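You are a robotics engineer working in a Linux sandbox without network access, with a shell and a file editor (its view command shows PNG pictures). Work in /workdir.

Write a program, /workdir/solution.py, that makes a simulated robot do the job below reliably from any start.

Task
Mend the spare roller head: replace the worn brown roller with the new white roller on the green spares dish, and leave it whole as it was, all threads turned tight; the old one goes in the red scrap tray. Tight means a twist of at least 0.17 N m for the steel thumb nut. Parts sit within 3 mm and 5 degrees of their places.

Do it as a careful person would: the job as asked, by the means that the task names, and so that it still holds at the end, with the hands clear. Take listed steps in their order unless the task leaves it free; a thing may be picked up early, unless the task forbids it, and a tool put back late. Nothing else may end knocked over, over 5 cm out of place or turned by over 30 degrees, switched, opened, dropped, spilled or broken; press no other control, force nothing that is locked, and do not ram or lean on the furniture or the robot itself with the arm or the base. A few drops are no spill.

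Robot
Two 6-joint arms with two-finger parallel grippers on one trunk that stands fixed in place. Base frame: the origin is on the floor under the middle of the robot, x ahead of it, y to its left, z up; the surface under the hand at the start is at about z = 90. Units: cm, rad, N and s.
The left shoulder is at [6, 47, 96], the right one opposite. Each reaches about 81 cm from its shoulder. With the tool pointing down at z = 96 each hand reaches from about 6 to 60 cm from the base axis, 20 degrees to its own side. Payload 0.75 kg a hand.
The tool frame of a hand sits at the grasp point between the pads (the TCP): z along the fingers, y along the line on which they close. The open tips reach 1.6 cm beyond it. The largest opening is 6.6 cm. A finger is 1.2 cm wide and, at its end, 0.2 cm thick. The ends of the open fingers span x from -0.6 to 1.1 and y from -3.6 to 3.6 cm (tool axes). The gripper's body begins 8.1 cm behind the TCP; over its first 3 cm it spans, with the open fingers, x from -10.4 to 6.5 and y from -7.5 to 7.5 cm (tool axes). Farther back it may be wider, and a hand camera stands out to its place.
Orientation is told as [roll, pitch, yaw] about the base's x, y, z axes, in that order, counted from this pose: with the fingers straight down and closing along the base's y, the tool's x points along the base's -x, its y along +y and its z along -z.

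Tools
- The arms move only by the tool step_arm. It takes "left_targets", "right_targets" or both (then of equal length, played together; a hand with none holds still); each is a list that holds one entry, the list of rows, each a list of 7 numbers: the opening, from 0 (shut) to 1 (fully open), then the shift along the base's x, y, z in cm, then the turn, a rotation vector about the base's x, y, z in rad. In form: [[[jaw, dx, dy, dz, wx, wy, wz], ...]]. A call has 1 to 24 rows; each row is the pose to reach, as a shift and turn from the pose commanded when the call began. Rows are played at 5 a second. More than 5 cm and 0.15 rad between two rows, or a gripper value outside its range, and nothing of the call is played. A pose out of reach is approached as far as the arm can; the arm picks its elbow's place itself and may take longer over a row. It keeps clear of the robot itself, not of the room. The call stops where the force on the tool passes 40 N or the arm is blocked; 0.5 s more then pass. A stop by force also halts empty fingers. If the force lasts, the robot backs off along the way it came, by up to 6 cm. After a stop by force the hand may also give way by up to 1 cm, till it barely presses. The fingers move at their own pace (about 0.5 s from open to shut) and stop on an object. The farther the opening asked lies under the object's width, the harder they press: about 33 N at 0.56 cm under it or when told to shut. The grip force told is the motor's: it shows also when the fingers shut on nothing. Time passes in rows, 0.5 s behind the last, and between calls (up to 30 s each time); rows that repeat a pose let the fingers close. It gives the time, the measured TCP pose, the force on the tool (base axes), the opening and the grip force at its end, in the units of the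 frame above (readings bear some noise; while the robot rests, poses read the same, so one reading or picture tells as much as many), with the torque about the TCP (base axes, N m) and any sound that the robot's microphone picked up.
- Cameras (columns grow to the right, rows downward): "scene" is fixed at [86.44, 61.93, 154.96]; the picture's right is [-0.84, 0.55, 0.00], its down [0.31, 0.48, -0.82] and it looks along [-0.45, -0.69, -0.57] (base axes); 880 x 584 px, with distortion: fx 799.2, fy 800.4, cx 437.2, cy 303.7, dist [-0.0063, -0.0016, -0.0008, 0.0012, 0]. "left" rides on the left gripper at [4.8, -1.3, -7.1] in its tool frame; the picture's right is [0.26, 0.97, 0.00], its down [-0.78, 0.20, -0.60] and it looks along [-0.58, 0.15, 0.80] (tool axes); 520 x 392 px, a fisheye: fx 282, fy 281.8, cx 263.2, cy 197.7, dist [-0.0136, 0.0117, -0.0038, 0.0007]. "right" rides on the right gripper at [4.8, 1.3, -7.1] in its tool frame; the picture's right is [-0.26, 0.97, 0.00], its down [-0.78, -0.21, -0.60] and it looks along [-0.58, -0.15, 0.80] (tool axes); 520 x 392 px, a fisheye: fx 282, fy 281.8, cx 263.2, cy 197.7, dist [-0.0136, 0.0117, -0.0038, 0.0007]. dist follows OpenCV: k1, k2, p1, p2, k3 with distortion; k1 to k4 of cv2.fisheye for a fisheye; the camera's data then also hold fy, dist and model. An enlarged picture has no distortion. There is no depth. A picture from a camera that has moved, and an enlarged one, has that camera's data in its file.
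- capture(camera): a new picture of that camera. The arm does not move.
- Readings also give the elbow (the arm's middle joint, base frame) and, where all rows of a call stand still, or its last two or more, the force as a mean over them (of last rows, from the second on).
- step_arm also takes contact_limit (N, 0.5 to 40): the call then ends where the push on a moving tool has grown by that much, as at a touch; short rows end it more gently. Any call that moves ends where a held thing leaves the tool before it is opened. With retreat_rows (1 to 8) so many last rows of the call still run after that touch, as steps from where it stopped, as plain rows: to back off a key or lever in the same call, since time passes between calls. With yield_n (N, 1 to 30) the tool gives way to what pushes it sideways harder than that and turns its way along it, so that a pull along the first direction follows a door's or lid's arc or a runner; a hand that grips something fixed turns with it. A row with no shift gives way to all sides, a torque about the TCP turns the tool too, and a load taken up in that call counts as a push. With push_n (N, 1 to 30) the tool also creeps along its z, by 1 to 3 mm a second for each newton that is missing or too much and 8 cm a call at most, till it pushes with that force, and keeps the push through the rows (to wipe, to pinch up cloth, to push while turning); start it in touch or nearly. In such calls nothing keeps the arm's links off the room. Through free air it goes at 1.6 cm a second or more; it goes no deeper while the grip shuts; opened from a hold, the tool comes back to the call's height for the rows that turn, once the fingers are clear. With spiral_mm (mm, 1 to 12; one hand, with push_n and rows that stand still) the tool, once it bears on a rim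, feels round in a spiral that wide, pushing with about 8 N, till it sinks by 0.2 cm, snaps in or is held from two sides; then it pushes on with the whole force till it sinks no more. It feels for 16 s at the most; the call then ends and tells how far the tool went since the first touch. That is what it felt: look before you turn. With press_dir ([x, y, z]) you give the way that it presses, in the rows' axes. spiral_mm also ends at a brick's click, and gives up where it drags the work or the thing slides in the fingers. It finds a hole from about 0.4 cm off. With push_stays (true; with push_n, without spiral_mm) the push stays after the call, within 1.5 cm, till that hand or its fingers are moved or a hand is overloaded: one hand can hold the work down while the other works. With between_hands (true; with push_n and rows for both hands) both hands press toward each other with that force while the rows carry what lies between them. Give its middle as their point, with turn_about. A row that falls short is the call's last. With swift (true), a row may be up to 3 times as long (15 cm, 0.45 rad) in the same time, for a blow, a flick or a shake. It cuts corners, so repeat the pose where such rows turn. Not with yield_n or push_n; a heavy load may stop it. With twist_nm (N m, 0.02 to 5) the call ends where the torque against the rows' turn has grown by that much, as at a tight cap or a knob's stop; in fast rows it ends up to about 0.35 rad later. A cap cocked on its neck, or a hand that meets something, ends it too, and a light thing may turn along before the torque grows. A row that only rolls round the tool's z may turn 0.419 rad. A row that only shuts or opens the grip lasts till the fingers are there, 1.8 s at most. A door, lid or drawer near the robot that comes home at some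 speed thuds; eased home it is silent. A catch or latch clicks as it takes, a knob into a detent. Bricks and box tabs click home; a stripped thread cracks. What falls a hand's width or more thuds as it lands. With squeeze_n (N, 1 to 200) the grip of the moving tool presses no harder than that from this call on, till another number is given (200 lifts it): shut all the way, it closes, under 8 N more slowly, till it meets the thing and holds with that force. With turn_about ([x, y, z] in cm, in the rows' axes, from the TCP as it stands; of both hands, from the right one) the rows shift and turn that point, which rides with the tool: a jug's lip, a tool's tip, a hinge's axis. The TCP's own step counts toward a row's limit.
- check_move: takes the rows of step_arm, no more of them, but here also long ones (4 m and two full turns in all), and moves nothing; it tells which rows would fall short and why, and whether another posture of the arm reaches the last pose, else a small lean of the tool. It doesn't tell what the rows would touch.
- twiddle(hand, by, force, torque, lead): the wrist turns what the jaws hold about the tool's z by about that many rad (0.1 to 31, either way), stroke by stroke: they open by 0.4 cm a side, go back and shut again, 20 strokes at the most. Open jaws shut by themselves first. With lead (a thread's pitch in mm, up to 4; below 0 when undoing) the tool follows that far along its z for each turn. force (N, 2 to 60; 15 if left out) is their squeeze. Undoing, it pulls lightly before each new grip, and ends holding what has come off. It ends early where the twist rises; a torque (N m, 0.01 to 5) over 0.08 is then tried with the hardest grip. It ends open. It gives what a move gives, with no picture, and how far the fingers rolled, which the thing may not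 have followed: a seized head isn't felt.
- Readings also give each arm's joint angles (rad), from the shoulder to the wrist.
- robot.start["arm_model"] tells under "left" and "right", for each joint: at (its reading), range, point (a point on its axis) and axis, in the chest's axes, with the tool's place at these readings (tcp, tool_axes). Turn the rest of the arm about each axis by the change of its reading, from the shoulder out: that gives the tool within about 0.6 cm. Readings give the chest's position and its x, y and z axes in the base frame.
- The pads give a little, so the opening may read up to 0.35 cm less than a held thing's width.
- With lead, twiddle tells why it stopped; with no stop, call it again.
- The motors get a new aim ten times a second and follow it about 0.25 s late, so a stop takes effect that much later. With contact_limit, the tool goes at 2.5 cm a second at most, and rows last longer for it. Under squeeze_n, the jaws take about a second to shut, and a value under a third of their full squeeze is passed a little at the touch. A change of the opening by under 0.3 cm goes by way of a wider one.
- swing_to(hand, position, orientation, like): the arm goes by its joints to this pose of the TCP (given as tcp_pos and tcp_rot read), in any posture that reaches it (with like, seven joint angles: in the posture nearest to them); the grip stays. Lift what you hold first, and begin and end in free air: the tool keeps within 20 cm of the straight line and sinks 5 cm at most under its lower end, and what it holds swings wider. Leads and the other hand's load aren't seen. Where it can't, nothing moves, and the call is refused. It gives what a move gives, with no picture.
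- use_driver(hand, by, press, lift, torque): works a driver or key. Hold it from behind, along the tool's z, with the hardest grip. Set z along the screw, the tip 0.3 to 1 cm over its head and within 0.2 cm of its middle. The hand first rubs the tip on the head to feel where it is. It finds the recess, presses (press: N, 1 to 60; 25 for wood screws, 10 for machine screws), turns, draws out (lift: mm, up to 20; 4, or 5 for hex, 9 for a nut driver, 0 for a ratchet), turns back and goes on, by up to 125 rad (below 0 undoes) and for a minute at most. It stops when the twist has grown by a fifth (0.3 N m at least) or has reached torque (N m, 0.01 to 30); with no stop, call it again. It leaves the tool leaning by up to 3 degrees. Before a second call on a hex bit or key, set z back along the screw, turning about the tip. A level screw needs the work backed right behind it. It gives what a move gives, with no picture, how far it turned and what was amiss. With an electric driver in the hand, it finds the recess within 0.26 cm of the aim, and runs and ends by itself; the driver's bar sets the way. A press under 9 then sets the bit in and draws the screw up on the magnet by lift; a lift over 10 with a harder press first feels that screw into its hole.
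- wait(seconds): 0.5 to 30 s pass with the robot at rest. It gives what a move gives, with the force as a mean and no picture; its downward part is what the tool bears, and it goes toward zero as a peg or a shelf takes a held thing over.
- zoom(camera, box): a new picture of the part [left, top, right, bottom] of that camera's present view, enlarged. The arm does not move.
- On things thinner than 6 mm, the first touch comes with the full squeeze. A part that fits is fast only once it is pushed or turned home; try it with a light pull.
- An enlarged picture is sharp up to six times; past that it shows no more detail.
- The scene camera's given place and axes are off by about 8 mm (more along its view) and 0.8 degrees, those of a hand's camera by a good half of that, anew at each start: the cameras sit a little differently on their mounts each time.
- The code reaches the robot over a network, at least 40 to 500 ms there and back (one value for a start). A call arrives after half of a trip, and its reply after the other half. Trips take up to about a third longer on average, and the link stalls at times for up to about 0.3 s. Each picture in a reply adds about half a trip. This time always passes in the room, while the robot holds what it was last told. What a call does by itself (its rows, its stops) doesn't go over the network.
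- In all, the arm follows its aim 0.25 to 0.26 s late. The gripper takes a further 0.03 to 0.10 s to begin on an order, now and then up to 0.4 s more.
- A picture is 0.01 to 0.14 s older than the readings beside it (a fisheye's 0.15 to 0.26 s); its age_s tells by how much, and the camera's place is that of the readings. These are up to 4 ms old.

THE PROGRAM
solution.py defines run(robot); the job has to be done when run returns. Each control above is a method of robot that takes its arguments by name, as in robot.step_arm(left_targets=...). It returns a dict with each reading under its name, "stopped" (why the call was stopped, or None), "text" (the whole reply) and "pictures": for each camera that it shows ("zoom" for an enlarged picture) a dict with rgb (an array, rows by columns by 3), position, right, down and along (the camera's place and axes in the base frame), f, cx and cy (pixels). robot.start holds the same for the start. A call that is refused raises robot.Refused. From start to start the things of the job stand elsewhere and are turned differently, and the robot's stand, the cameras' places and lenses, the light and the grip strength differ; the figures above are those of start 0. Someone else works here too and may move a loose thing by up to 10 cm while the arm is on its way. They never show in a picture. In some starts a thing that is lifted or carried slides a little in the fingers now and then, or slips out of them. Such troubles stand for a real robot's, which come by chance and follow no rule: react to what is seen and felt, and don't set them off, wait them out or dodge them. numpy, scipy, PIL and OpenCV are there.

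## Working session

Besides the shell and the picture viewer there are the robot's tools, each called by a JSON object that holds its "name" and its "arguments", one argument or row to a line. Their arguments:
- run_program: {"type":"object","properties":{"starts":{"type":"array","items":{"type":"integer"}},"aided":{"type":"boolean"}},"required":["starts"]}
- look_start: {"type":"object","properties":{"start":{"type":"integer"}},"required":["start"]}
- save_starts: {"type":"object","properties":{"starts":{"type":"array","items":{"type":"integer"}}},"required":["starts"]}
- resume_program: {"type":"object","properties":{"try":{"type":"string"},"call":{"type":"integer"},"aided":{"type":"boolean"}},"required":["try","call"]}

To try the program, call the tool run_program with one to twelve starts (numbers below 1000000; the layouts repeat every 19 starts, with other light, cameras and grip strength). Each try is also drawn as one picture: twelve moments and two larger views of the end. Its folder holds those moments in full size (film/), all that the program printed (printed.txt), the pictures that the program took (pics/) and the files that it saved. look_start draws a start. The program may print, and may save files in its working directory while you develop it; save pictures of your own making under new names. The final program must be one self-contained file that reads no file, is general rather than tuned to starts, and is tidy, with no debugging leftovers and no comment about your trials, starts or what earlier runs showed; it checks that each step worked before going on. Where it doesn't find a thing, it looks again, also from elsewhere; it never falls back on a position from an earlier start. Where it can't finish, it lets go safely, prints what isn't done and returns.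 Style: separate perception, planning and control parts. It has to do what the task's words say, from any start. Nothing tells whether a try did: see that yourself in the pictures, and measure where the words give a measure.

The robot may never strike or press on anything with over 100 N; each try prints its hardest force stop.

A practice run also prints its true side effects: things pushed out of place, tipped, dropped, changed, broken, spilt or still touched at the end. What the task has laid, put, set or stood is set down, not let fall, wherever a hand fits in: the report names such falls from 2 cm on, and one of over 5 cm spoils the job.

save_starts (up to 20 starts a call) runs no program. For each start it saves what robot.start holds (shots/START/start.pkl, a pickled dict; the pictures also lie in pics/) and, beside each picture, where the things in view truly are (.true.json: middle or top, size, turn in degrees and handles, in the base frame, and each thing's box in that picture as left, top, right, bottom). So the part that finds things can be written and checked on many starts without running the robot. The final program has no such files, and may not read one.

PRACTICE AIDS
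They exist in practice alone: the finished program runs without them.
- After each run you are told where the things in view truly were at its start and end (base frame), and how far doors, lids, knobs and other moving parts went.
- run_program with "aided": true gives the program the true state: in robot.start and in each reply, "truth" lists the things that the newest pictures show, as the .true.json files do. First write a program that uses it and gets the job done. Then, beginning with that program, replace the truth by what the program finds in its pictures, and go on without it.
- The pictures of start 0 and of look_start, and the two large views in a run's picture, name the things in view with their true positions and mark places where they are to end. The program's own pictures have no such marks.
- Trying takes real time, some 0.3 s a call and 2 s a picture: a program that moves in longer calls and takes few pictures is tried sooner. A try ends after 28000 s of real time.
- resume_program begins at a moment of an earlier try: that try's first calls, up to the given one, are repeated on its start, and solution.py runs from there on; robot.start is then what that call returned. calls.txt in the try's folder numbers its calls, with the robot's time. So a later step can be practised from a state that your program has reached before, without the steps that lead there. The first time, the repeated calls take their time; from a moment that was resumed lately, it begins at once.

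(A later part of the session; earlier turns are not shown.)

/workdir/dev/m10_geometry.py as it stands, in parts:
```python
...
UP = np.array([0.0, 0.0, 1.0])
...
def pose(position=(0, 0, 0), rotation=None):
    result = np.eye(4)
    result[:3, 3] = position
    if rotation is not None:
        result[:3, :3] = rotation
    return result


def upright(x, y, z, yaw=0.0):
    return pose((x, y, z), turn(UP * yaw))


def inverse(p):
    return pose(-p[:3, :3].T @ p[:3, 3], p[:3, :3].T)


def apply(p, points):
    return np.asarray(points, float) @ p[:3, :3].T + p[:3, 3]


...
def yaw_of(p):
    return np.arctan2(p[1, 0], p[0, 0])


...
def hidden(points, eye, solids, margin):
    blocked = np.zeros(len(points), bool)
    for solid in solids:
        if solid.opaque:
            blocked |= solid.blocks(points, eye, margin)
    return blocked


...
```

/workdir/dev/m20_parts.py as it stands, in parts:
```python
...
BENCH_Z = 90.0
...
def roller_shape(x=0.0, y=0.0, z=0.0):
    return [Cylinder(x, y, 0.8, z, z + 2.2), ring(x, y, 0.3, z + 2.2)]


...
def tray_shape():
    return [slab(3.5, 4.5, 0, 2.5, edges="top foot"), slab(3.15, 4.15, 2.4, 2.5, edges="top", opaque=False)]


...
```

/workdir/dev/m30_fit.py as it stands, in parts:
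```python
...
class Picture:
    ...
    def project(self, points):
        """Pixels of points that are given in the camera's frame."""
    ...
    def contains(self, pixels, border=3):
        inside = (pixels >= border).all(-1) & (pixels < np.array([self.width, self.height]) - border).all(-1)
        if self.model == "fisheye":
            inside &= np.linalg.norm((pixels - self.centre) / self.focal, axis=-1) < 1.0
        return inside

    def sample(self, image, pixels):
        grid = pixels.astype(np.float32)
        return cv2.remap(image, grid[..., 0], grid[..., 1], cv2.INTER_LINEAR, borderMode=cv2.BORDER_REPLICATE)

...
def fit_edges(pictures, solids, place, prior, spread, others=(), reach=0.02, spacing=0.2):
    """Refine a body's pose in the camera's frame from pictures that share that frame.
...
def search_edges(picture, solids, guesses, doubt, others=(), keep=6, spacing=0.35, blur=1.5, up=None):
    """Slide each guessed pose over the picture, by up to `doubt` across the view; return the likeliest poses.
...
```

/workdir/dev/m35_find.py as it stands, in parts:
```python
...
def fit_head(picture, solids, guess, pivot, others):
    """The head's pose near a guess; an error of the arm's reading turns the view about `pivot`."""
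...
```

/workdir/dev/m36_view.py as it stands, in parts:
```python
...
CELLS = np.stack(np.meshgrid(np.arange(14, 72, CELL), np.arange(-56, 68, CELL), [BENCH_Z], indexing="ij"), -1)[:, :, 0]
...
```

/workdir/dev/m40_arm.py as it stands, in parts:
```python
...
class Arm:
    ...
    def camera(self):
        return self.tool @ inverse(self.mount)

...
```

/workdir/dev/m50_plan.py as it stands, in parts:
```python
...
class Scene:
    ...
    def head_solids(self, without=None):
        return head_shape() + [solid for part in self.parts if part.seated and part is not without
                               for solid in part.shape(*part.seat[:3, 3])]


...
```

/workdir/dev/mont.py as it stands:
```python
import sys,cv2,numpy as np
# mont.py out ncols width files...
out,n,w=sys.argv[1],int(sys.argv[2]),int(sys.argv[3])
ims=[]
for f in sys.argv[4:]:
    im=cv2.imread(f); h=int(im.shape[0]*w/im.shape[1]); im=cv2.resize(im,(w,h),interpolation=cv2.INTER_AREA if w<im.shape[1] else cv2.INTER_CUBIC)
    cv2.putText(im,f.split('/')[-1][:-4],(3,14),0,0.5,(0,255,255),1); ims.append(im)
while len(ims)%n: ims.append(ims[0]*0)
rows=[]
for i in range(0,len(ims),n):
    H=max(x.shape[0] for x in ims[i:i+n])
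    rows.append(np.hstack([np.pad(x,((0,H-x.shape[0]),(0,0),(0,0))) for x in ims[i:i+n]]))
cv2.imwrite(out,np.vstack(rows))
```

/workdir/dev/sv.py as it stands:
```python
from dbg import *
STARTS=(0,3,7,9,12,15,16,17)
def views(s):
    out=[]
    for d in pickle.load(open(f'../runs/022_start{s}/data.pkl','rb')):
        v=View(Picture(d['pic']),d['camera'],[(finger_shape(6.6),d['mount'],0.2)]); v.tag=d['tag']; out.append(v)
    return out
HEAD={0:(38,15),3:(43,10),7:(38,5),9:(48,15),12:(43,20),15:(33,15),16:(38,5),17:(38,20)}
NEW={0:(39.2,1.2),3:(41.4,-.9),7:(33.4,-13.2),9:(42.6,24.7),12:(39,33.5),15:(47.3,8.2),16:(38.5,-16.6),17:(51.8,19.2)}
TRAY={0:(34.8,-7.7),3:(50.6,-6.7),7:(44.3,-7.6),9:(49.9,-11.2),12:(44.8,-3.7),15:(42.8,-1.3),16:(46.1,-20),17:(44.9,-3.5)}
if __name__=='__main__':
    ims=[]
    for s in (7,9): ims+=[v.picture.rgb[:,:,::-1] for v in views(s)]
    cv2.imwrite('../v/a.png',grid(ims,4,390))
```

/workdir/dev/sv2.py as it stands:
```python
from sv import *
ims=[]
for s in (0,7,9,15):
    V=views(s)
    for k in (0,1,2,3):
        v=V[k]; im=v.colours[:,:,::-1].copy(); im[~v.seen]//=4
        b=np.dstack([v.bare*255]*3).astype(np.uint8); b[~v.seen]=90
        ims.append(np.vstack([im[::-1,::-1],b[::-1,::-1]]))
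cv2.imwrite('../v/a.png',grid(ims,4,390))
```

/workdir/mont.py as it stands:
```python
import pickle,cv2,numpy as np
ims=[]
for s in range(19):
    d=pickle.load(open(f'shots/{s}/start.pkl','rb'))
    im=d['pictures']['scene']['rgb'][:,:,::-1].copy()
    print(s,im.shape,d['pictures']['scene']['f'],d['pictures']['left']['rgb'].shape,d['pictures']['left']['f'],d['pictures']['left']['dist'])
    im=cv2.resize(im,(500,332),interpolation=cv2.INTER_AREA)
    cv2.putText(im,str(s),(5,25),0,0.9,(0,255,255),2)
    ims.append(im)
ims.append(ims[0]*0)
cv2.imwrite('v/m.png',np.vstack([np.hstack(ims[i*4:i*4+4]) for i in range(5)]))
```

View /workdir/v/a.png

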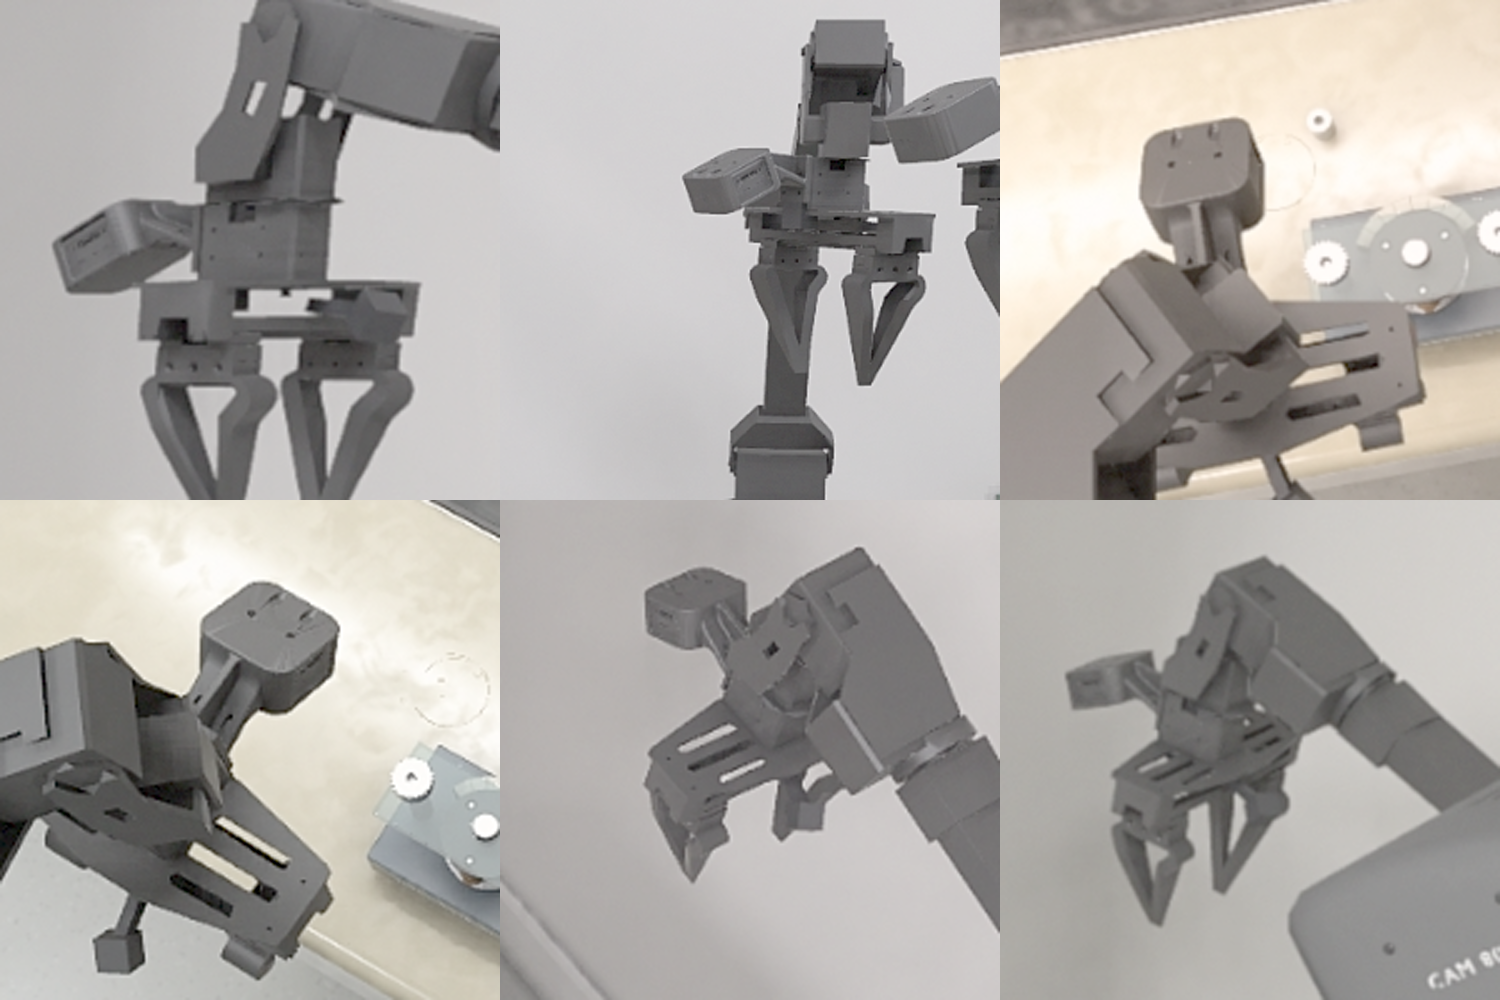

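```bash
cd /workdir/dev
cat > sv3.py <<'E'
from sv import *
for s in STARTS:
    for k,v in enumerate(views(s)):
        if k not in(1,3,4): continue
        def col(p,r=1.5):
            m=(np.linalg.norm(CELLS[...,:2]-p,axis=-1)<r)&v.seen
            return np.median(v.colours[m],axis=0) if m.any() else None
        h=np.array(HEAD[s])
        print(s,k,'bench',col(h+(7,12),3),col(h+(-6,25),3),'cab',col(h+(-13,10),2),'head',col(h+(-3,0)),col(h+(1,3)),'hood',col(h+(22,5),3))
E
python3 sv3.py
```

```text
0 1 bench [223. 200. 162.] [215. 191. 150.] cab [180. 170. 155.] head [72.5 69.  60.5] [144.  139.5 130.5] hood [169. 153. 132.]
0 3 bench [236.5 213.  172. ] [231. 206. 163.] cab None head [67.  66.5 65. ] [150.  150.5 140. ] hood [63. 58. 53.]
0 4 bench [255. 250. 211.] [231. 206. 162.] cab None head [72. 76. 77.] [145.5 145.5 132. ] hood [65.  60.  54.5]
3 1 bench None [211.  201.  171.5] cab [142. 140. 132.] head [81. 84. 75.] [73.5 64.  61. ] hood [193. 184. 160.]
3 3 bench [211. 200. 169.] [214. 203. 171.] cab None head [64. 71. 76.] [134. 141. 140.] hood [53.  51.5 50.5]
3 4 bench [247. 239. 214.] [225. 210. 176.] cab None head [113. 119. 117.] [142. 148. 146.] hood [58. 57. 55.]
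7 1 bench [198.  180.  147.5] [190. 172. 138.] cab [110.5 106.   95. ] head [73.5 76.  71.5] [115. 118. 112.] hood [190. 175. 142.]
7 3 bench [204.  185.  152.5] [200. 182. 147.] cab None head [62.5 64.5 66. ] [124. 127. 121.] hood [51. 49. 45.]
7 4 bench [208. 192. 164.] [171. 155. 124.] cab None head [103.  104.5  99. ] [110.  112.  105.5] hood [44. 42. 39.]
9 1 bench None [240. 225. 202.] cab [185. 180. 181.] head [77.  79.5 79. ] [57. 57. 59.] hood [85.  80.5 80. ]
9 3 bench [230. 216. 192.] [240. 225. 198.] cab None head [72.  74.  84.5] [144.  150.5 158.5] hood [56. 55. 57.]
9 4 bench [253. 241. 224.] [248.  231.5 204. ] cab None head [138.5 145.  151.5] [148.5 152.5 160. ] hood [68. 66. 68.]
12 1 bench [201. 200. 181.] [210. 208. 188.] cab [185. 193. 198.] head [77. 88. 97.] [ 97. 108. 118.] hood [44.  47.  50.5]
12 3 bench [198. 197. 180.] [209.5 209.  190. ] cab None head [58. 68. 77.] [120. 135. 146.] hood [45.  48.  51.5]
12 4 bench [206. 208. 197.] [205. 204. 184.] cab None head [68. 76. 90.] [119.5 131.  141. ] hood [42.5 45.  48.5]
15 1 bench [232. 224. 204.] [206. 193. 164.] cab None head [82. 85. 77.] [128. 135. 134.] hood [128. 121. 113.]
15 3 bench [207. 194. 165.] [199. 185. 155.] cab None head [66.5 71.  76. ] [134. 141. 140.] hood [56. 55. 54.]
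15 4 bench [212. 203. 180.] [176. 164. 136.] cab None head [56.  63.  68.5] [112. 119. 112.] hood [60. 58. 56.]
16 1 bench [254. 249. 220.] [255. 254. 227.] cab [172.5 171.5 163.5] head [102.5 115.  126.5] [176. 190. 196.] hood [72. 74. 76.]
16 3 bench [237. 232. 207.] [236. 231. 203.] cab None head [77.  87.  93.5] [149.5 164.  170. ] hood [63. 66. 67.]
16 4 bench [228. 225. 210.] [199. 192. 167.] cab None head [64.  73.5 83.5] [128.5 139.  141. ] hood [63.  64.5 66. ]
17 1 bench [223. 210. 179.] [226. 213. 178.] cab [207. 206. 197.] head [77.  79.  76.5] [253.  253.  253.5] hood None
17 3 bench [220. 208. 178.] [227. 214. 180.] cab None head [70. 76. 79.] [134.5 144.  144. ] hood [53. 52. 51.]
17 4 bench [228. 219. 194.] [214. 202. 168.] cab None head [ 91.5  99.5 101. ] [125.  133.5 129.5] hood [47. 47. 46.]
```

```bash
cd /workdir/dev; cat > m36_view.py <<'E'


# ======================================================================================
# Perception: the bench as seen from above, and the search for things on it
# ======================================================================================

CELL = 0.4
CELLS = np.stack(np.meshgrid(np.arange(14, 72, CELL), np.arange(-56, 68, CELL), [BENCH_Z], indexing="ij"), -1)[:, :, 0]


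def share_near(mask, radius, inner=0.0):
    """For each cell, the share of the cells in a ring around it that the mask holds."""
    steps = np.arange(-int(radius / CELL), int(radius / CELL) + 1) * CELL
    distance = np.hypot(steps, steps[:, None])
    kernel = ((distance >= inner) & (distance <= radius)).astype(np.float32)
    return cv2.filter2D(mask.astype(np.float32), -1, kernel / kernel.sum(), borderType=cv2.BORDER_CONSTANT)


def distance_to(point):
    return np.linalg.norm(CELLS[..., :2] - np.asarray(point)[:2], axis=-1)


def peaks(score, least, apart, most):
    """The cells, best first and some way apart, where a score exceeds `least`."""
    found = []
    while len(found) < most and score.max() > least:
        found.append(CELLS[np.unravel_index(score.argmax(), score.shape)])
        score = np.where(distance_to(found[-1]) < apart, -np.inf, score)
    return found


def is_red(rgb):
    red, green, blue = np.moveaxis(rgb.astype(np.float32), -1, 0)
    return (red > 1.5 * green) & (red > 1.5 * blue) & (red > 70)


class View:
    """A picture taken from the pose `camera`, laid out on the bench's cells; `others` may hide things in it."""

    def __init__(self, picture, camera, others):
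        self.picture, self.camera, self.others = picture, camera, others
        points = apply(inverse(camera), CELLS)
        pixels = picture.project(points)
        self.seen = picture.contains(pixels) & (np.linalg.norm(points, axis=-1) < 1.8 * (camera[2, 3] - BENCH_Z))
        for solids, place, margin in others:
            back = inverse(place)
            self.seen[self.seen] = ~hidden(apply(back, points[self.seen]), back[:3, 3], solids, margin)
        self.colours = picture.sample(cv2.GaussianBlur(picture.rgb, (0, 0), 0.8), pixels)
        self.vivid = self.colours.min(-1) < 0.55 * self.colours.max(-1)
        self.bare = self.seen & self.bench_coloured()

    def bench_coloured(self):
        """Smooth cells that have the hue of the large pale surface, or are glare on it."""
        tones = np.log(self.colours.astype(np.float32) + 8)
        smooth = cv2.morphologyEx(tones, cv2.MORPH_GRADIENT, np.ones((3, 3))).max(-1) < 0.15
        pale = tones[self.seen & smooth & ~self.vivid & (self.colours.max(-1) > 120)]
        if len(pale) < 100:
            return np.zeros_like(smooth)
        warmth = pale[:, 0] - pale[:, 2]
        change = tones - np.median(pale[warmth >= np.median(warmth)], axis=0)
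        return smooth & (((np.ptp(change, axis=-1) < 0.1) & (change.min(-1) > -0.5)) | (change.min(-1) > -0.04))

    def spots(self, wanted, step):
        """One point for each square of the bench that holds some wanted cells in view."""
        points = CELLS[wanted & self.seen]
        _, square, counts = np.unique(points // step, axis=0, return_inverse=True, return_counts=True)
        return [points[square.ravel() == k].mean(0) for k in np.flatnonzero(counts > 8)]

    def scan(self, shape, stances, wanted, step, keep, **options):
        """The likeliest poses, in the base frame, of a body on the wanted cells."""
        back = inverse(self.camera)
        guesses = [back @ pose(spot) @ stance for spot in self.spots(wanted, step) for stance in stances]
        places = search_edges(self.picture, shape, guesses, 0.7 * step, self.others, keep, up=back[:3, 2], **options)
        return [self.camera @ place for place in places]


def turned(stance, period, step):
    return [upright(0, 0, 0, yaw) @ stance for yaw in np.arange(0, max(period - 0.01, 0.01), step)]


def find_head(view, solids):
    """The head's pose in the camera's frame: a dull block with bare bench around it."""
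    dull = view.seen & ~view.bare & ~view.vivid
    score = share_near(dull, 4) + 0.5 * share_near(view.bare, 13, 9) - 1.5 * share_near(dull, 13, 9)
    view.score=score
    fits = []
    for middle in peaks(score, 0.5, 10, 2):
        stances = turned(np.eye(4), np.pi, np.pi / 16)
        for block in view.scan(solids[:2], stances, distance_to(middle) < 4.5, 5.0, 3, spacing=0.5, blur=2.5):
            guesses = [inverse(view.camera) @ block @ upright(0, 0, 0, yaw) for yaw in (0, np.pi)]
            fits += [fit_head(view.picture, solids, guess, UP * 3, view.others) for guess in guesses]
    return max([fit for fit in fits if fit], key=lambda fit: (fit.support - 0.25) * fit.count, default=None)


def find_tray(view):
    """The pose, in the base frame, of a red box of the tray's size."""
    red, shape, best = is_red(view.colours) & view.seen, tray_shape(), None
    for place in view.scan(shape, turned(np.eye(4), np.pi, np.pi / 16), share_near(red, 2.0) > 0.7, 4.0, 3, blur=2.0):
        guess = inverse(view.camera) @ place
        fit = fit_edges([view.picture], shape, guess, guess, (1, 1, 0.3, 0.01, 0.01, 0.2), view.others, reach=0.03)
        if fit.support > 0.45 and fit.count > 120 and (best is None or fit.support > best.support):
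            best = fit
    return None if best is None else view.camera @ best.place
E
cat > sv4.py <<'E'
from sv import *
import time
sc=Scene()
for s in STARTS[int(sys.argv[1])::2]:
    for k,v in enumerate(views(s)[:5]):
        t0=time.time(); f=find_head(v,sc.head_solids())
        pk=[(np.round(p[:2]-HEAD[s]).tolist()) for p in peaks(v.score,.5,10,2)]
        hs='-' if f is None else '%.2f %d m=%.0f %s yaw %.0f'%(f.support,f.count,(f.support-.25)*f.count,np.round((v.camera@f.place)[:3,3]-[*HEAD[s],90],1),np.degrees(yaw_of(v.camera@f.place)))
        print(s,k,'pk %.2f'%v.score.max(),pk,hs,'%.1fs'%(time.time()-t0),flush=True)
E
export OMP_NUM_THREADS=1 OPENBLAS_NUM_THREADS=1; python3 sv2.py; (python3 sv4.py 0 > ../v/o0.txt & python3 sv4.py 1 > ../v/o1.txt; wait); cat ../v/o0.txt ../v/o1.txt
```

```text
0 0 pk 1.08 [[4.0, 3.0], [-13.0, 42.0]] 0.53 818 m=228 [ 0.9 -0.1  0.5] yaw -0 14.0s
0 1 pk 0.91 [[-12.0, 17.0], [26.0, -23.0]] - 15.3s
0 2 pk 1.13 [[2.0, -0.0], [28.0, 18.0]] 0.59 1172 m=395 [ 0.9 -0.1 -0. ] yaw -0 14.5s
0 3 pk 1.06 [[-1.0, 0.0], [26.0, 10.0]] 0.52 1094 m=292 [-0.1 -0.1 -0.2] yaw 0 12.7s
0 4 pk 0.98 [[1.0, -1.0], [-11.0, 36.0]] 0.57 1057 m=342 [ 0.1 -0.2  0. ] yaw 0 8.2s
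7 0 pk 0.86 [[-14.0, 50.0], [28.0, 32.0]] - 12.9s
7 1 pk 1.05 [[2.0, 1.0], [-12.0, 27.0]] 0.49 1080 m=256 [-0.1 -1.3  0.8] yaw -2 9.6s
7 2 pk 0.88 [[3.0, 3.0], [28.0, 28.0]] 0.48 1076 m=243 [-0.2 -0.7  0.3] yaw -2 10.7s
7 3 pk 1.12 [[-1.0, 1.0], [26.0, 10.0]] 0.48 1093 m=253 [-0.  0.  0.] yaw 0 10.3s
7 4 pk 0.96 [[2.0, 4.0], [-10.0, 36.0]] 0.47 957 m=210 [ 0.1 -0.1  0. ] yaw 0 9.0s
12 0 pk 1.26 [[3.0, -1.0], [25.0, 16.0]] 0.55 1064 m=319 [-0.3 -2.   1.2] yaw -0 8.7s
12 1 pk 0.94 [[25.0, -6.0], [24.0, -18.0]] - 17.0s
12 2 pk 1.15 [[1.0, -2.0], [25.0, 13.0]] 0.48 1235 m=288 [ 0.  -1.6  1. ] yaw -0 8.9s
12 3 pk 1.19 [[1.0, -0.0], [24.0, 9.0]] 0.51 1133 m=292 [-0.   0.1 -0. ] yaw 0 9.4s
12 4 pk 1.02 [[1.0, -1.0], [24.0, 13.0]] 0.55 1040 m=310 [-0.  0.  0.] yaw -0 14.3s
16 0 pk 0.96 [[-16.0, 43.0], [-14.0, 33.0]] - 13.8s
16 1 pk 1.04 [[2.0, -3.0], [-14.0, -21.0]] 0.50 1052 m=262 [-0.8 -2.1  0.3] yaw 2 12.3s
16 2 pk 0.99 [[1.0, -3.0], [2.0, -13.0]] 0.53 1199 m=339 [ 0.2 -2.4  1.1] yaw 1 11.0s
16 3 pk 1.12 [[2.0, -0.0], [26.0, 8.0]] 0.47 1134 m=252 [-0.   0.   0.1] yaw 0 13.4s
16 4 pk 1.05 [[0.0, -1.0], [-12.0, 36.0]] 0.51 1094 m=289 [-0.1 -0.1  0.1] yaw 1 6.8s
3 0 pk 1.30 [[3.0, 6.0], [25.0, 26.0]] 0.47 614 m=136 [0.2 1.8 0.2] yaw -1 15.1s
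3 1 pk 1.05 [[3.0, 2.0], [-13.0, 27.0]] 0.56 1121 m=344 [0.4 1.8 0.8] yaw -0 15.4s
3 2 pk 0.99 [[-13.0, 35.0], [-0.0, 1.0]] 0.48 1394 m=323 [-0.2  1.7  0.4] yaw -0 9.3s
3 3 pk 1.12 [[1.0, 1.0], [24.0, 11.0]] 0.47 1065 m=236 [-0.  0.  0.] yaw 0 12.7s
3 4 pk 1.01 [[1.0, -1.0], [24.0, 14.0]] 0.52 1069 m=286 [ 0.1 -0.1  0. ] yaw 0 14.1s
9 0 pk 0.99 [[3.0, 3.0], [20.0, -10.0]] 0.52 1293 m=348 [ 0.5  3.  -0.9] yaw 1 8.3s
9 1 pk 0.93 [[4.0, -1.0], [21.0, -11.0]] 0.55 749 m=228 [ 0.6  2.8 -0. ] yaw 1 12.8s
9 2 pk 1.14 [[2.0, 2.0], [-15.0, 35.0]] 0.51 1132 m=292 [ 0.2  2.4 -0.7] yaw 2 11.6s
9 3 pk 1.06 [[-1.0, 3.0], [22.0, 8.0]] 0.46 1115 m=232 [0. 0. 0.] yaw 0 15.1s
9 4 pk 1.04 [[1.0, -1.0], [-10.0, 35.0]] 0.50 1072 m=267 [ 0.  -0.1  0.1] yaw 0 8.3s
15 0 pk 1.12 [[1.0, 0.0], [-12.0, 35.0]] 0.52 1174 m=315 [ 1.1  0.3 -0.1] yaw -1 10.5s
15 1 pk 1.17 [[1.0, 0.0], [-11.0, -31.0]] 0.48 1299 m=300 [1.3 0.1 0. ] yaw -1 6.9s
15 2 pk 1.02 [[5.0, 3.0], [31.0, 17.0]] 0.57 621 m=198 [ 1.   0.7 -0.2] yaw -1 11.5s
15 3 pk 1.16 [[1.0, 0.0], [26.0, 9.0]] 0.50 1125 m=285 [-0.  0. -0.] yaw 0 14.1s
15 4 pk 0.99 [[0.0, -1.0], [-11.0, 36.0]] 0.53 1095 m=306 [ 0.2 -0.2  0.1] yaw 0 7.4s
17 0 pk 1.09 [[2.0, 1.0], [-15.0, 31.0]] 0.45 1031 m=209 [-0.4 -1.4  0.2] yaw -0 11.3s
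17 1 pk 1.00 [[-14.0, -36.0], [3.0, 5.0]] 0.46 1379 m=289 [ 0.  -1.1 -0.4] yaw -1 11.2s
17 2 pk 1.16 [[1.0, -0.0], [27.0, 12.0]] 0.55 1034 m=309 [ 0.1 -0.8 -0.2] yaw -1 14.5s
17 3 pk 1.11 [[-1.0, 2.0], [26.0, 10.0]] 0.43 1078 m=197 [-0.  0.  0.] yaw 0 15.1s
17 4 pk 0.95 [[1.0, -1.0], [-11.0, 36.0]] 0.50 1061 m=268 [ 0.1 -0.1  0.1] yaw 0 10.7s
```

View /workdir/v/a.png

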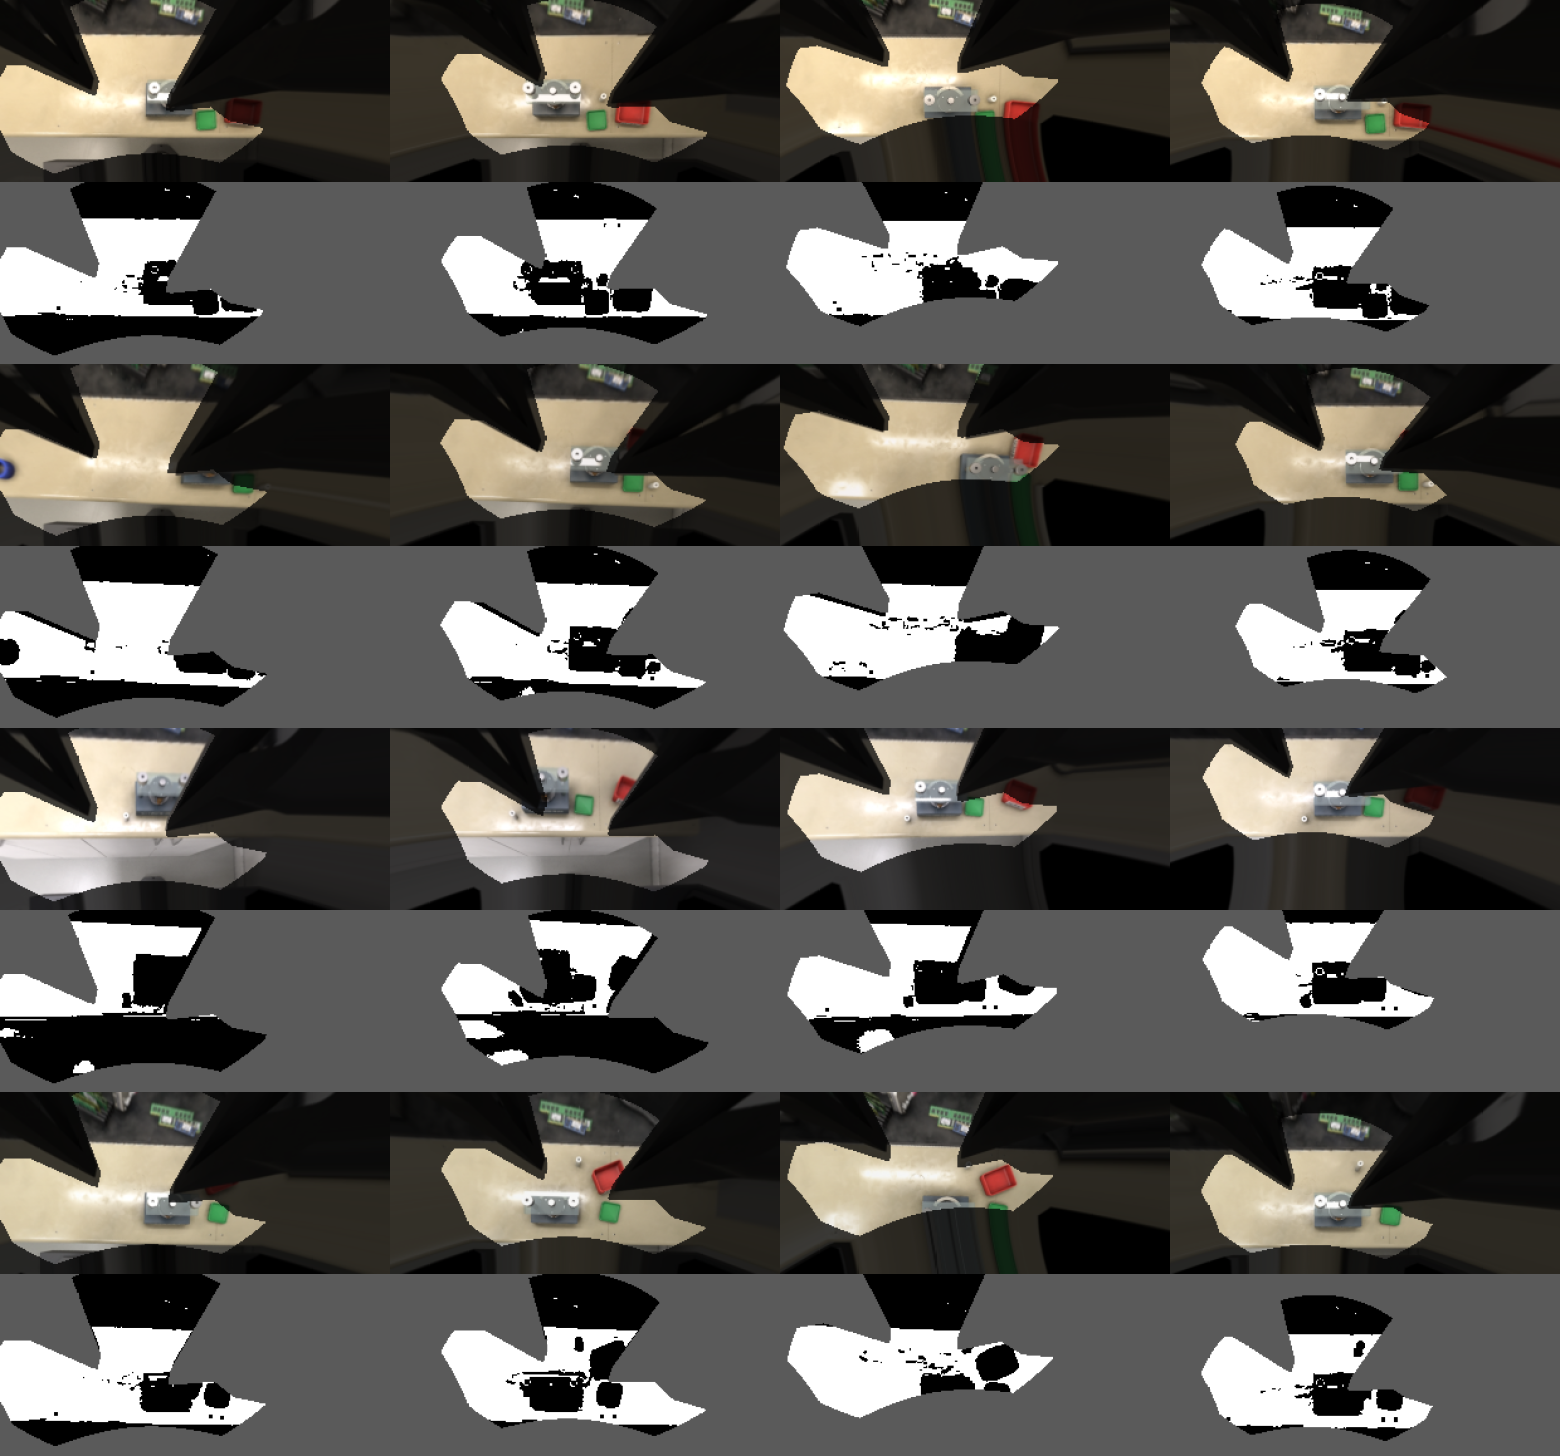

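```bash
cd /workdir/dev; ls ../runs | tail -5
```

```text
022_start16
022_start17
022_start3
022_start7
022_start9
```

```bash
cd /workdir/dev; python3 - <<'E'
s=open('m36_view.py').read()
s=s.replace('''    dull = view.seen & ~view.bare & ~view.vivid
    score = share_near(dull, 4) + 0.5 * share_near(view.bare, 13, 9) - 1.5 * share_near(dull, 13, 9)
    view.score=score
    fits = []
    for middle in peaks(score, 0.5, 10, 2):
''','''    fits = []
    for middle in peaks(share_near(view.on_bench() & ~view.bare & ~view.vivid, 4), 0.6, 10, 2):
''')
s=s.replace('''    def spots(self''','''    def on_bench(self):
        """The cells in view that bare bench surrounds."""
        inside, broad = np.zeros(self.bare.shape, np.uint8), share_near(self.bare, 3.0) > 0.9
        if broad.any():
            cv2.fillConvexPoly(inside, cv2.convexHull(cv2.findNonZero(broad.astype(np.uint8))), 1)
        return self.seen & (share_near(inside, 2.5) > 0.01)

    def spots(self''')
open('m36_view.py','w').write(s)
E
cat > sv4.py <<'E'
from sv import *
import time
sc=Scene()
for s in STARTS[int(sys.argv[1])::2]:
    V=views(s); o=[]
    for k,v in enumerate(V[:3]):
        t0=time.time(); f=find_head(v,sc.head_solids())
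        o.append('-' if f is None else 'm=%.0f %s %.0fs'%((f.support-.25)*f.count,np.round((v.camera@f.place)[:2,3]-HEAD[s],1),time.time()-t0))
    print(s,o)
    for k,v in enumerate(V[3:]):
        t0=time.time()
        v=View(v.picture,v.camera,v.others+[(sc.head_solids(),inverse(v.camera)@upright(*HEAD[s],90),0.3)])
        P=v.scan(roller_shape(),[np.eye(4)],v.on_bench(),5.0,5,spacing=0.15,blur=0.8)
        d=[np.linalg.norm(p[:2,3]-NEW[s]) for p in P]
        i=np.unravel_index(distance_to(NEW[s]).argmin(),v.seen.shape)
        print('  ',k,'seen',v.seen[i],'onb',v.on_bench()[i],np.round(d,1),'%.1fs'%(time.time()-t0),flush=True)
E
export OMP_NUM_THREADS=1 OPENBLAS_NUM_THREADS=1; (python3 sv4.py 0 > ../v/o0.txt & python3 sv4.py 1 > ../v/o1.txt; wait); cat ../v/o0.txt ../v/o1.txt
```

```text
0 ['m=228 [ 0.9 -0.1] 6s', 'm=316 [ 0.8 -0.5] 10s', 'm=396 [ 0.9 -0.1] 9s']
   0 seen True onb False [ 9.7  9.2 12.4 30.9 13.3] 0.2s
   1 seen False onb False [25.6 26.1 45.3 55.3 45.8] 0.2s
   2 seen True onb True [ 0.3  7.7 17.5  6.1 34.5] 0.2s
   3 seen True onb True [ 0.2 17.  19.4 15.9  6. ] 0.2s
   4 seen True onb False [ 0.3 14.5  6.1  9.1 25. ] 0.2s
7 ['-', 'm=256 [-0.1 -1.3] 10s', 'm=242 [-0.2 -0.7] 4s']
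   0 seen True onb False [17.  14.4 36.2 46.9 48.1] 0.2s
   1 seen False onb False [49.8 30.2 28.2 30.  59.6] 0.2s
   2 seen False onb False [16.6 13.4 13.2 23.8 12.5] 0.2s
   3 seen False onb False [16.3 31.3 26.8  7.6 11.3] 0.2s
   4 seen False onb False [30.8 32.8 29.7 29.3 29.7] 0.1s
12 ['m=321 [-0.3 -2. ] 11s', 'm=370 [-0.5 -1.8] 3s', 'm=288 [ 0.  -1.6] 14s']
   0 seen True onb True [ 0.1 27.4  0.6 26.4 37.9] 0.2s
   1 seen True onb True [ 0.1 23.1 22.1 31.2  0.5] 0.2s
   2 seen False onb False [36.  24.5 25.3 27.1 13.2] 0.2s
   3 seen False onb False [33.5 45.3 52.1 44.   7.8] 0.2s
   4 seen False onb False [40.6 33.4 36.  40.  36.1] 0.2s
16 ['-', 'm=266 [-0.8 -2.1] 8s', 'm=339 [ 0.2 -2.4] 12s']
   0 seen False onb False [ 0.1 15.2 15.2 15.3 16. ] 0.3s
   1 seen False onb False [32.3 32.3 52.9 31.9 31.9] 0.3s
   2 seen True onb False [ 0.3 11.  22.8 11.   5.3] 0.2s
   3 seen True onb True [ 0.1 10.8  5.8  7.7 18.1] 0.2s
   4 seen True onb True [ 0.5 11.2  6.   4.2 27.3] 0.1s
3 ['m=137 [0.2 1.8] 6s', 'm=344 [0.4 1.8] 6s', 'm=323 [-0.2  1.7] 7s']
   0 seen True onb True [ 0.  29.9 13.8 12.  13.5] 0.3s
   1 seen False onb False [26.2 25.7 56.5 55.1 45.8] 0.3s
   2 seen False onb False [13.9  8.7  8.8  9.5 13.3] 0.2s
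   3 seen False onb False [ 8.6 13.3  7.5  9.  10.1] 0.2s
   4 seen False onb False [13.7 26.  13.1 32.  30.8] 0.2s
9 ['m=348 [0.5 3. ] 2s', 'm=228 [0.6 2.8] 8s', 'm=292 [0.2 2.4] 11s']
   0 seen True onb True [ 0.2  0.1  0.5 24.  25.6] 0.3s
   1 seen False onb False [23.  36.2 21.5 22.7 22. ] 0.2s
   2 seen False onb False [35.9 15.3 32.7 33.1 34.8] 0.2s
   3 seen False onb False [46.6 35.4 32.5  9.5 38.5] 0.2s
   4 seen False onb False [34.6 35.8 36.  35.1 48.6] 0.1s
15 ['m=316 [1.1 0.3] 8s', 'm=300 [1.3 0.1] 9s', 'm=198 [1.  0.7] 2s']
   0 seen True onb True [ 0.2  5.2 28.8 27.9 19.5] 0.2s
   1 seen False onb False [13.1 13.2  8.5  6.5 44.3] 0.3s
   2 seen False onb False [10.3  2.2  4.7  3.1 10.4] 0.2s
   3 seen True onb True [ 6.4  0.3 19.2 19.8 35.1] 0.2s
   4 seen True onb True [ 0.3 25.6  6.4 28.7 25.1] 0.2s
17 ['m=209 [-0.4 -1.4] 11s', 'm=289 [ 0.  -1.1] 14s', 'm=310 [ 0.1 -0.8] 11s']
   0 seen True onb True [ 0.1 10.   9.7 17.  11.8] 0.2s
   1 seen False onb False [ 8.   7.9 31.1 40.4 40. ] 0.2s
   2 seen True onb True [ 0.1 11.4 11.9 17.2 20.5] 0.2s
   3 seen True onb True [24.5 24.8 19.5 20.8 21.4] 0.2s
   4 seen True onb True [ 0.1 23.7 24.7 24.9 22.7] 0.2s
```

```bash
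cd /workdir/dev; mkdir -p old1; cp m*.py old1/; grep -h "   part\|   load" ../runs/021_start{0,3,7,5}/log.txt | cut -c1-120 | head -60; ls ../runs/021_start0/pics | head -80 | tr '\n' ' '
```

```text
   load thumb nut sup 0.59 164 [-0.056 -0.005  0.097 -0.014 -0.014 -0.   ] 2.4
   load thumb nut sup 0.61 162 [-0.09   0.051  0.101 -0.007 -0.014 -0.   ] 2.36
   load cover sup 0.62 692 [ 0.008 -0.16   0.013 -0.002  0.005  0.005] 5.27
   load rotor plate sup 0.68 374 [-0.045  0.047 -0.016  0.003  0.004  0.007] 1.43
   load roller sup 0.67 114 [ 0.137 -0.026 -0.122 -0.006 -0.015 -0.   ] 1.48
   load thumb nut sup 0.57 161 [ 0.042  0.046  0.029  0.003 -0.017 -0.   ] 2.38
   load thumb nut sup 0.59 154 [-0.042  0.001  0.033 -0.032  0.021 -0.   ] 2.32
   load cover sup 0.50 696 [ 0.005 -0.13  -0.033 -0.007 -0.016  0.002] 5.3
   load rotor plate sup 0.66 356 [ 0.054 -0.06  -0.008  0.002 -0.    -0.002] 1.45
   load roller sup 0.60 113 [ 0.069 -0.082 -0.062 -0.008 -0.017 -0.   ] 1.46
   part new roller sup 0.80 173 [ 0.298  0.105 -0.09   0.    -0.    -0.   ]
   load new roller sup 0.53 102 [ 0.143 -0.132 -0.094  0.025  0.025 -0.   ] 1.44
   load new roller sup 0.55 101 [-0.006  0.008 -0.001  0.001  0.003  0.   ] 1.44
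   part rotor plate sup 0.82 496 [ 0.016 -0.015  0.046 -0.003  0.002  0.001]
   load rotor plate sup 0.79 340 [0.026 0.125 0.057 0.002 0.002 0.007] 1.43
   load rotor plate sup 0.66 339 [ 0.001  0.002 -0.012  0.005 -0.001  0.005] 1.43
   part cover sup 0.39 896 [-0.032  0.04  -0.327 -0.007  0.001  0.002]
000_left.json 000_left.png 000_right.json 000_right.png 000_scene.json 000_scene.png 003_zoom.json 003_zoom.png 006_left.json 006_left.png 008_left.json 008_left.png 037_zoom.json 037_zoom.png 044_scene.json 044_scene.png 046_left.json 046_left.png 084_zoom.json 084_zoom.png 092_scene.json 092_scene.png 094_left.json 094_left.png 101_zoom.json 101_zoom.png 109_scene.json 109_scene.png 111_left.json 111_left.png 116_zoom.json 116_zoom.png 123_scene.json 123_scene.png 125_left.json 125_left.png 131_zoom.json 131_zoom.png grep: ../runs/021_start3/log.txt: No such file or directory
grep: ../runs/021_start7/log.txt: No such file or directory
```

```bash
cd /workdir/dev; ls ../runs | grep 021; ls ../runs/021_start5/pics/*.png | tail -22 | xargs -n1 basename | tr '\n' ' '; cd ../runs/021_start5/pics; python3 /workdir/dev/mont.py /workdir/v/a.png 4 390 $(ls *zoom.png | tail -11) $(ls *left.png | tail -5)
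```

```text
021_start0
021_start10
021_start13
021_start4
021_start5
021_start6
095_zoom.png 102_scene.png 104_left.png 110_zoom.png 117_scene.png 119_left.png 125_zoom.png 133_scene.png 135_left.png 148_zoom.png 156_scene.png 158_zoom.png 164_zoom.png 167_zoom.png 168_left.png 182_scene.png 184_zoom.png 188_zoom.png 190_zoom.png 191_left.png 201_scene.png 203_zoom.png 
```

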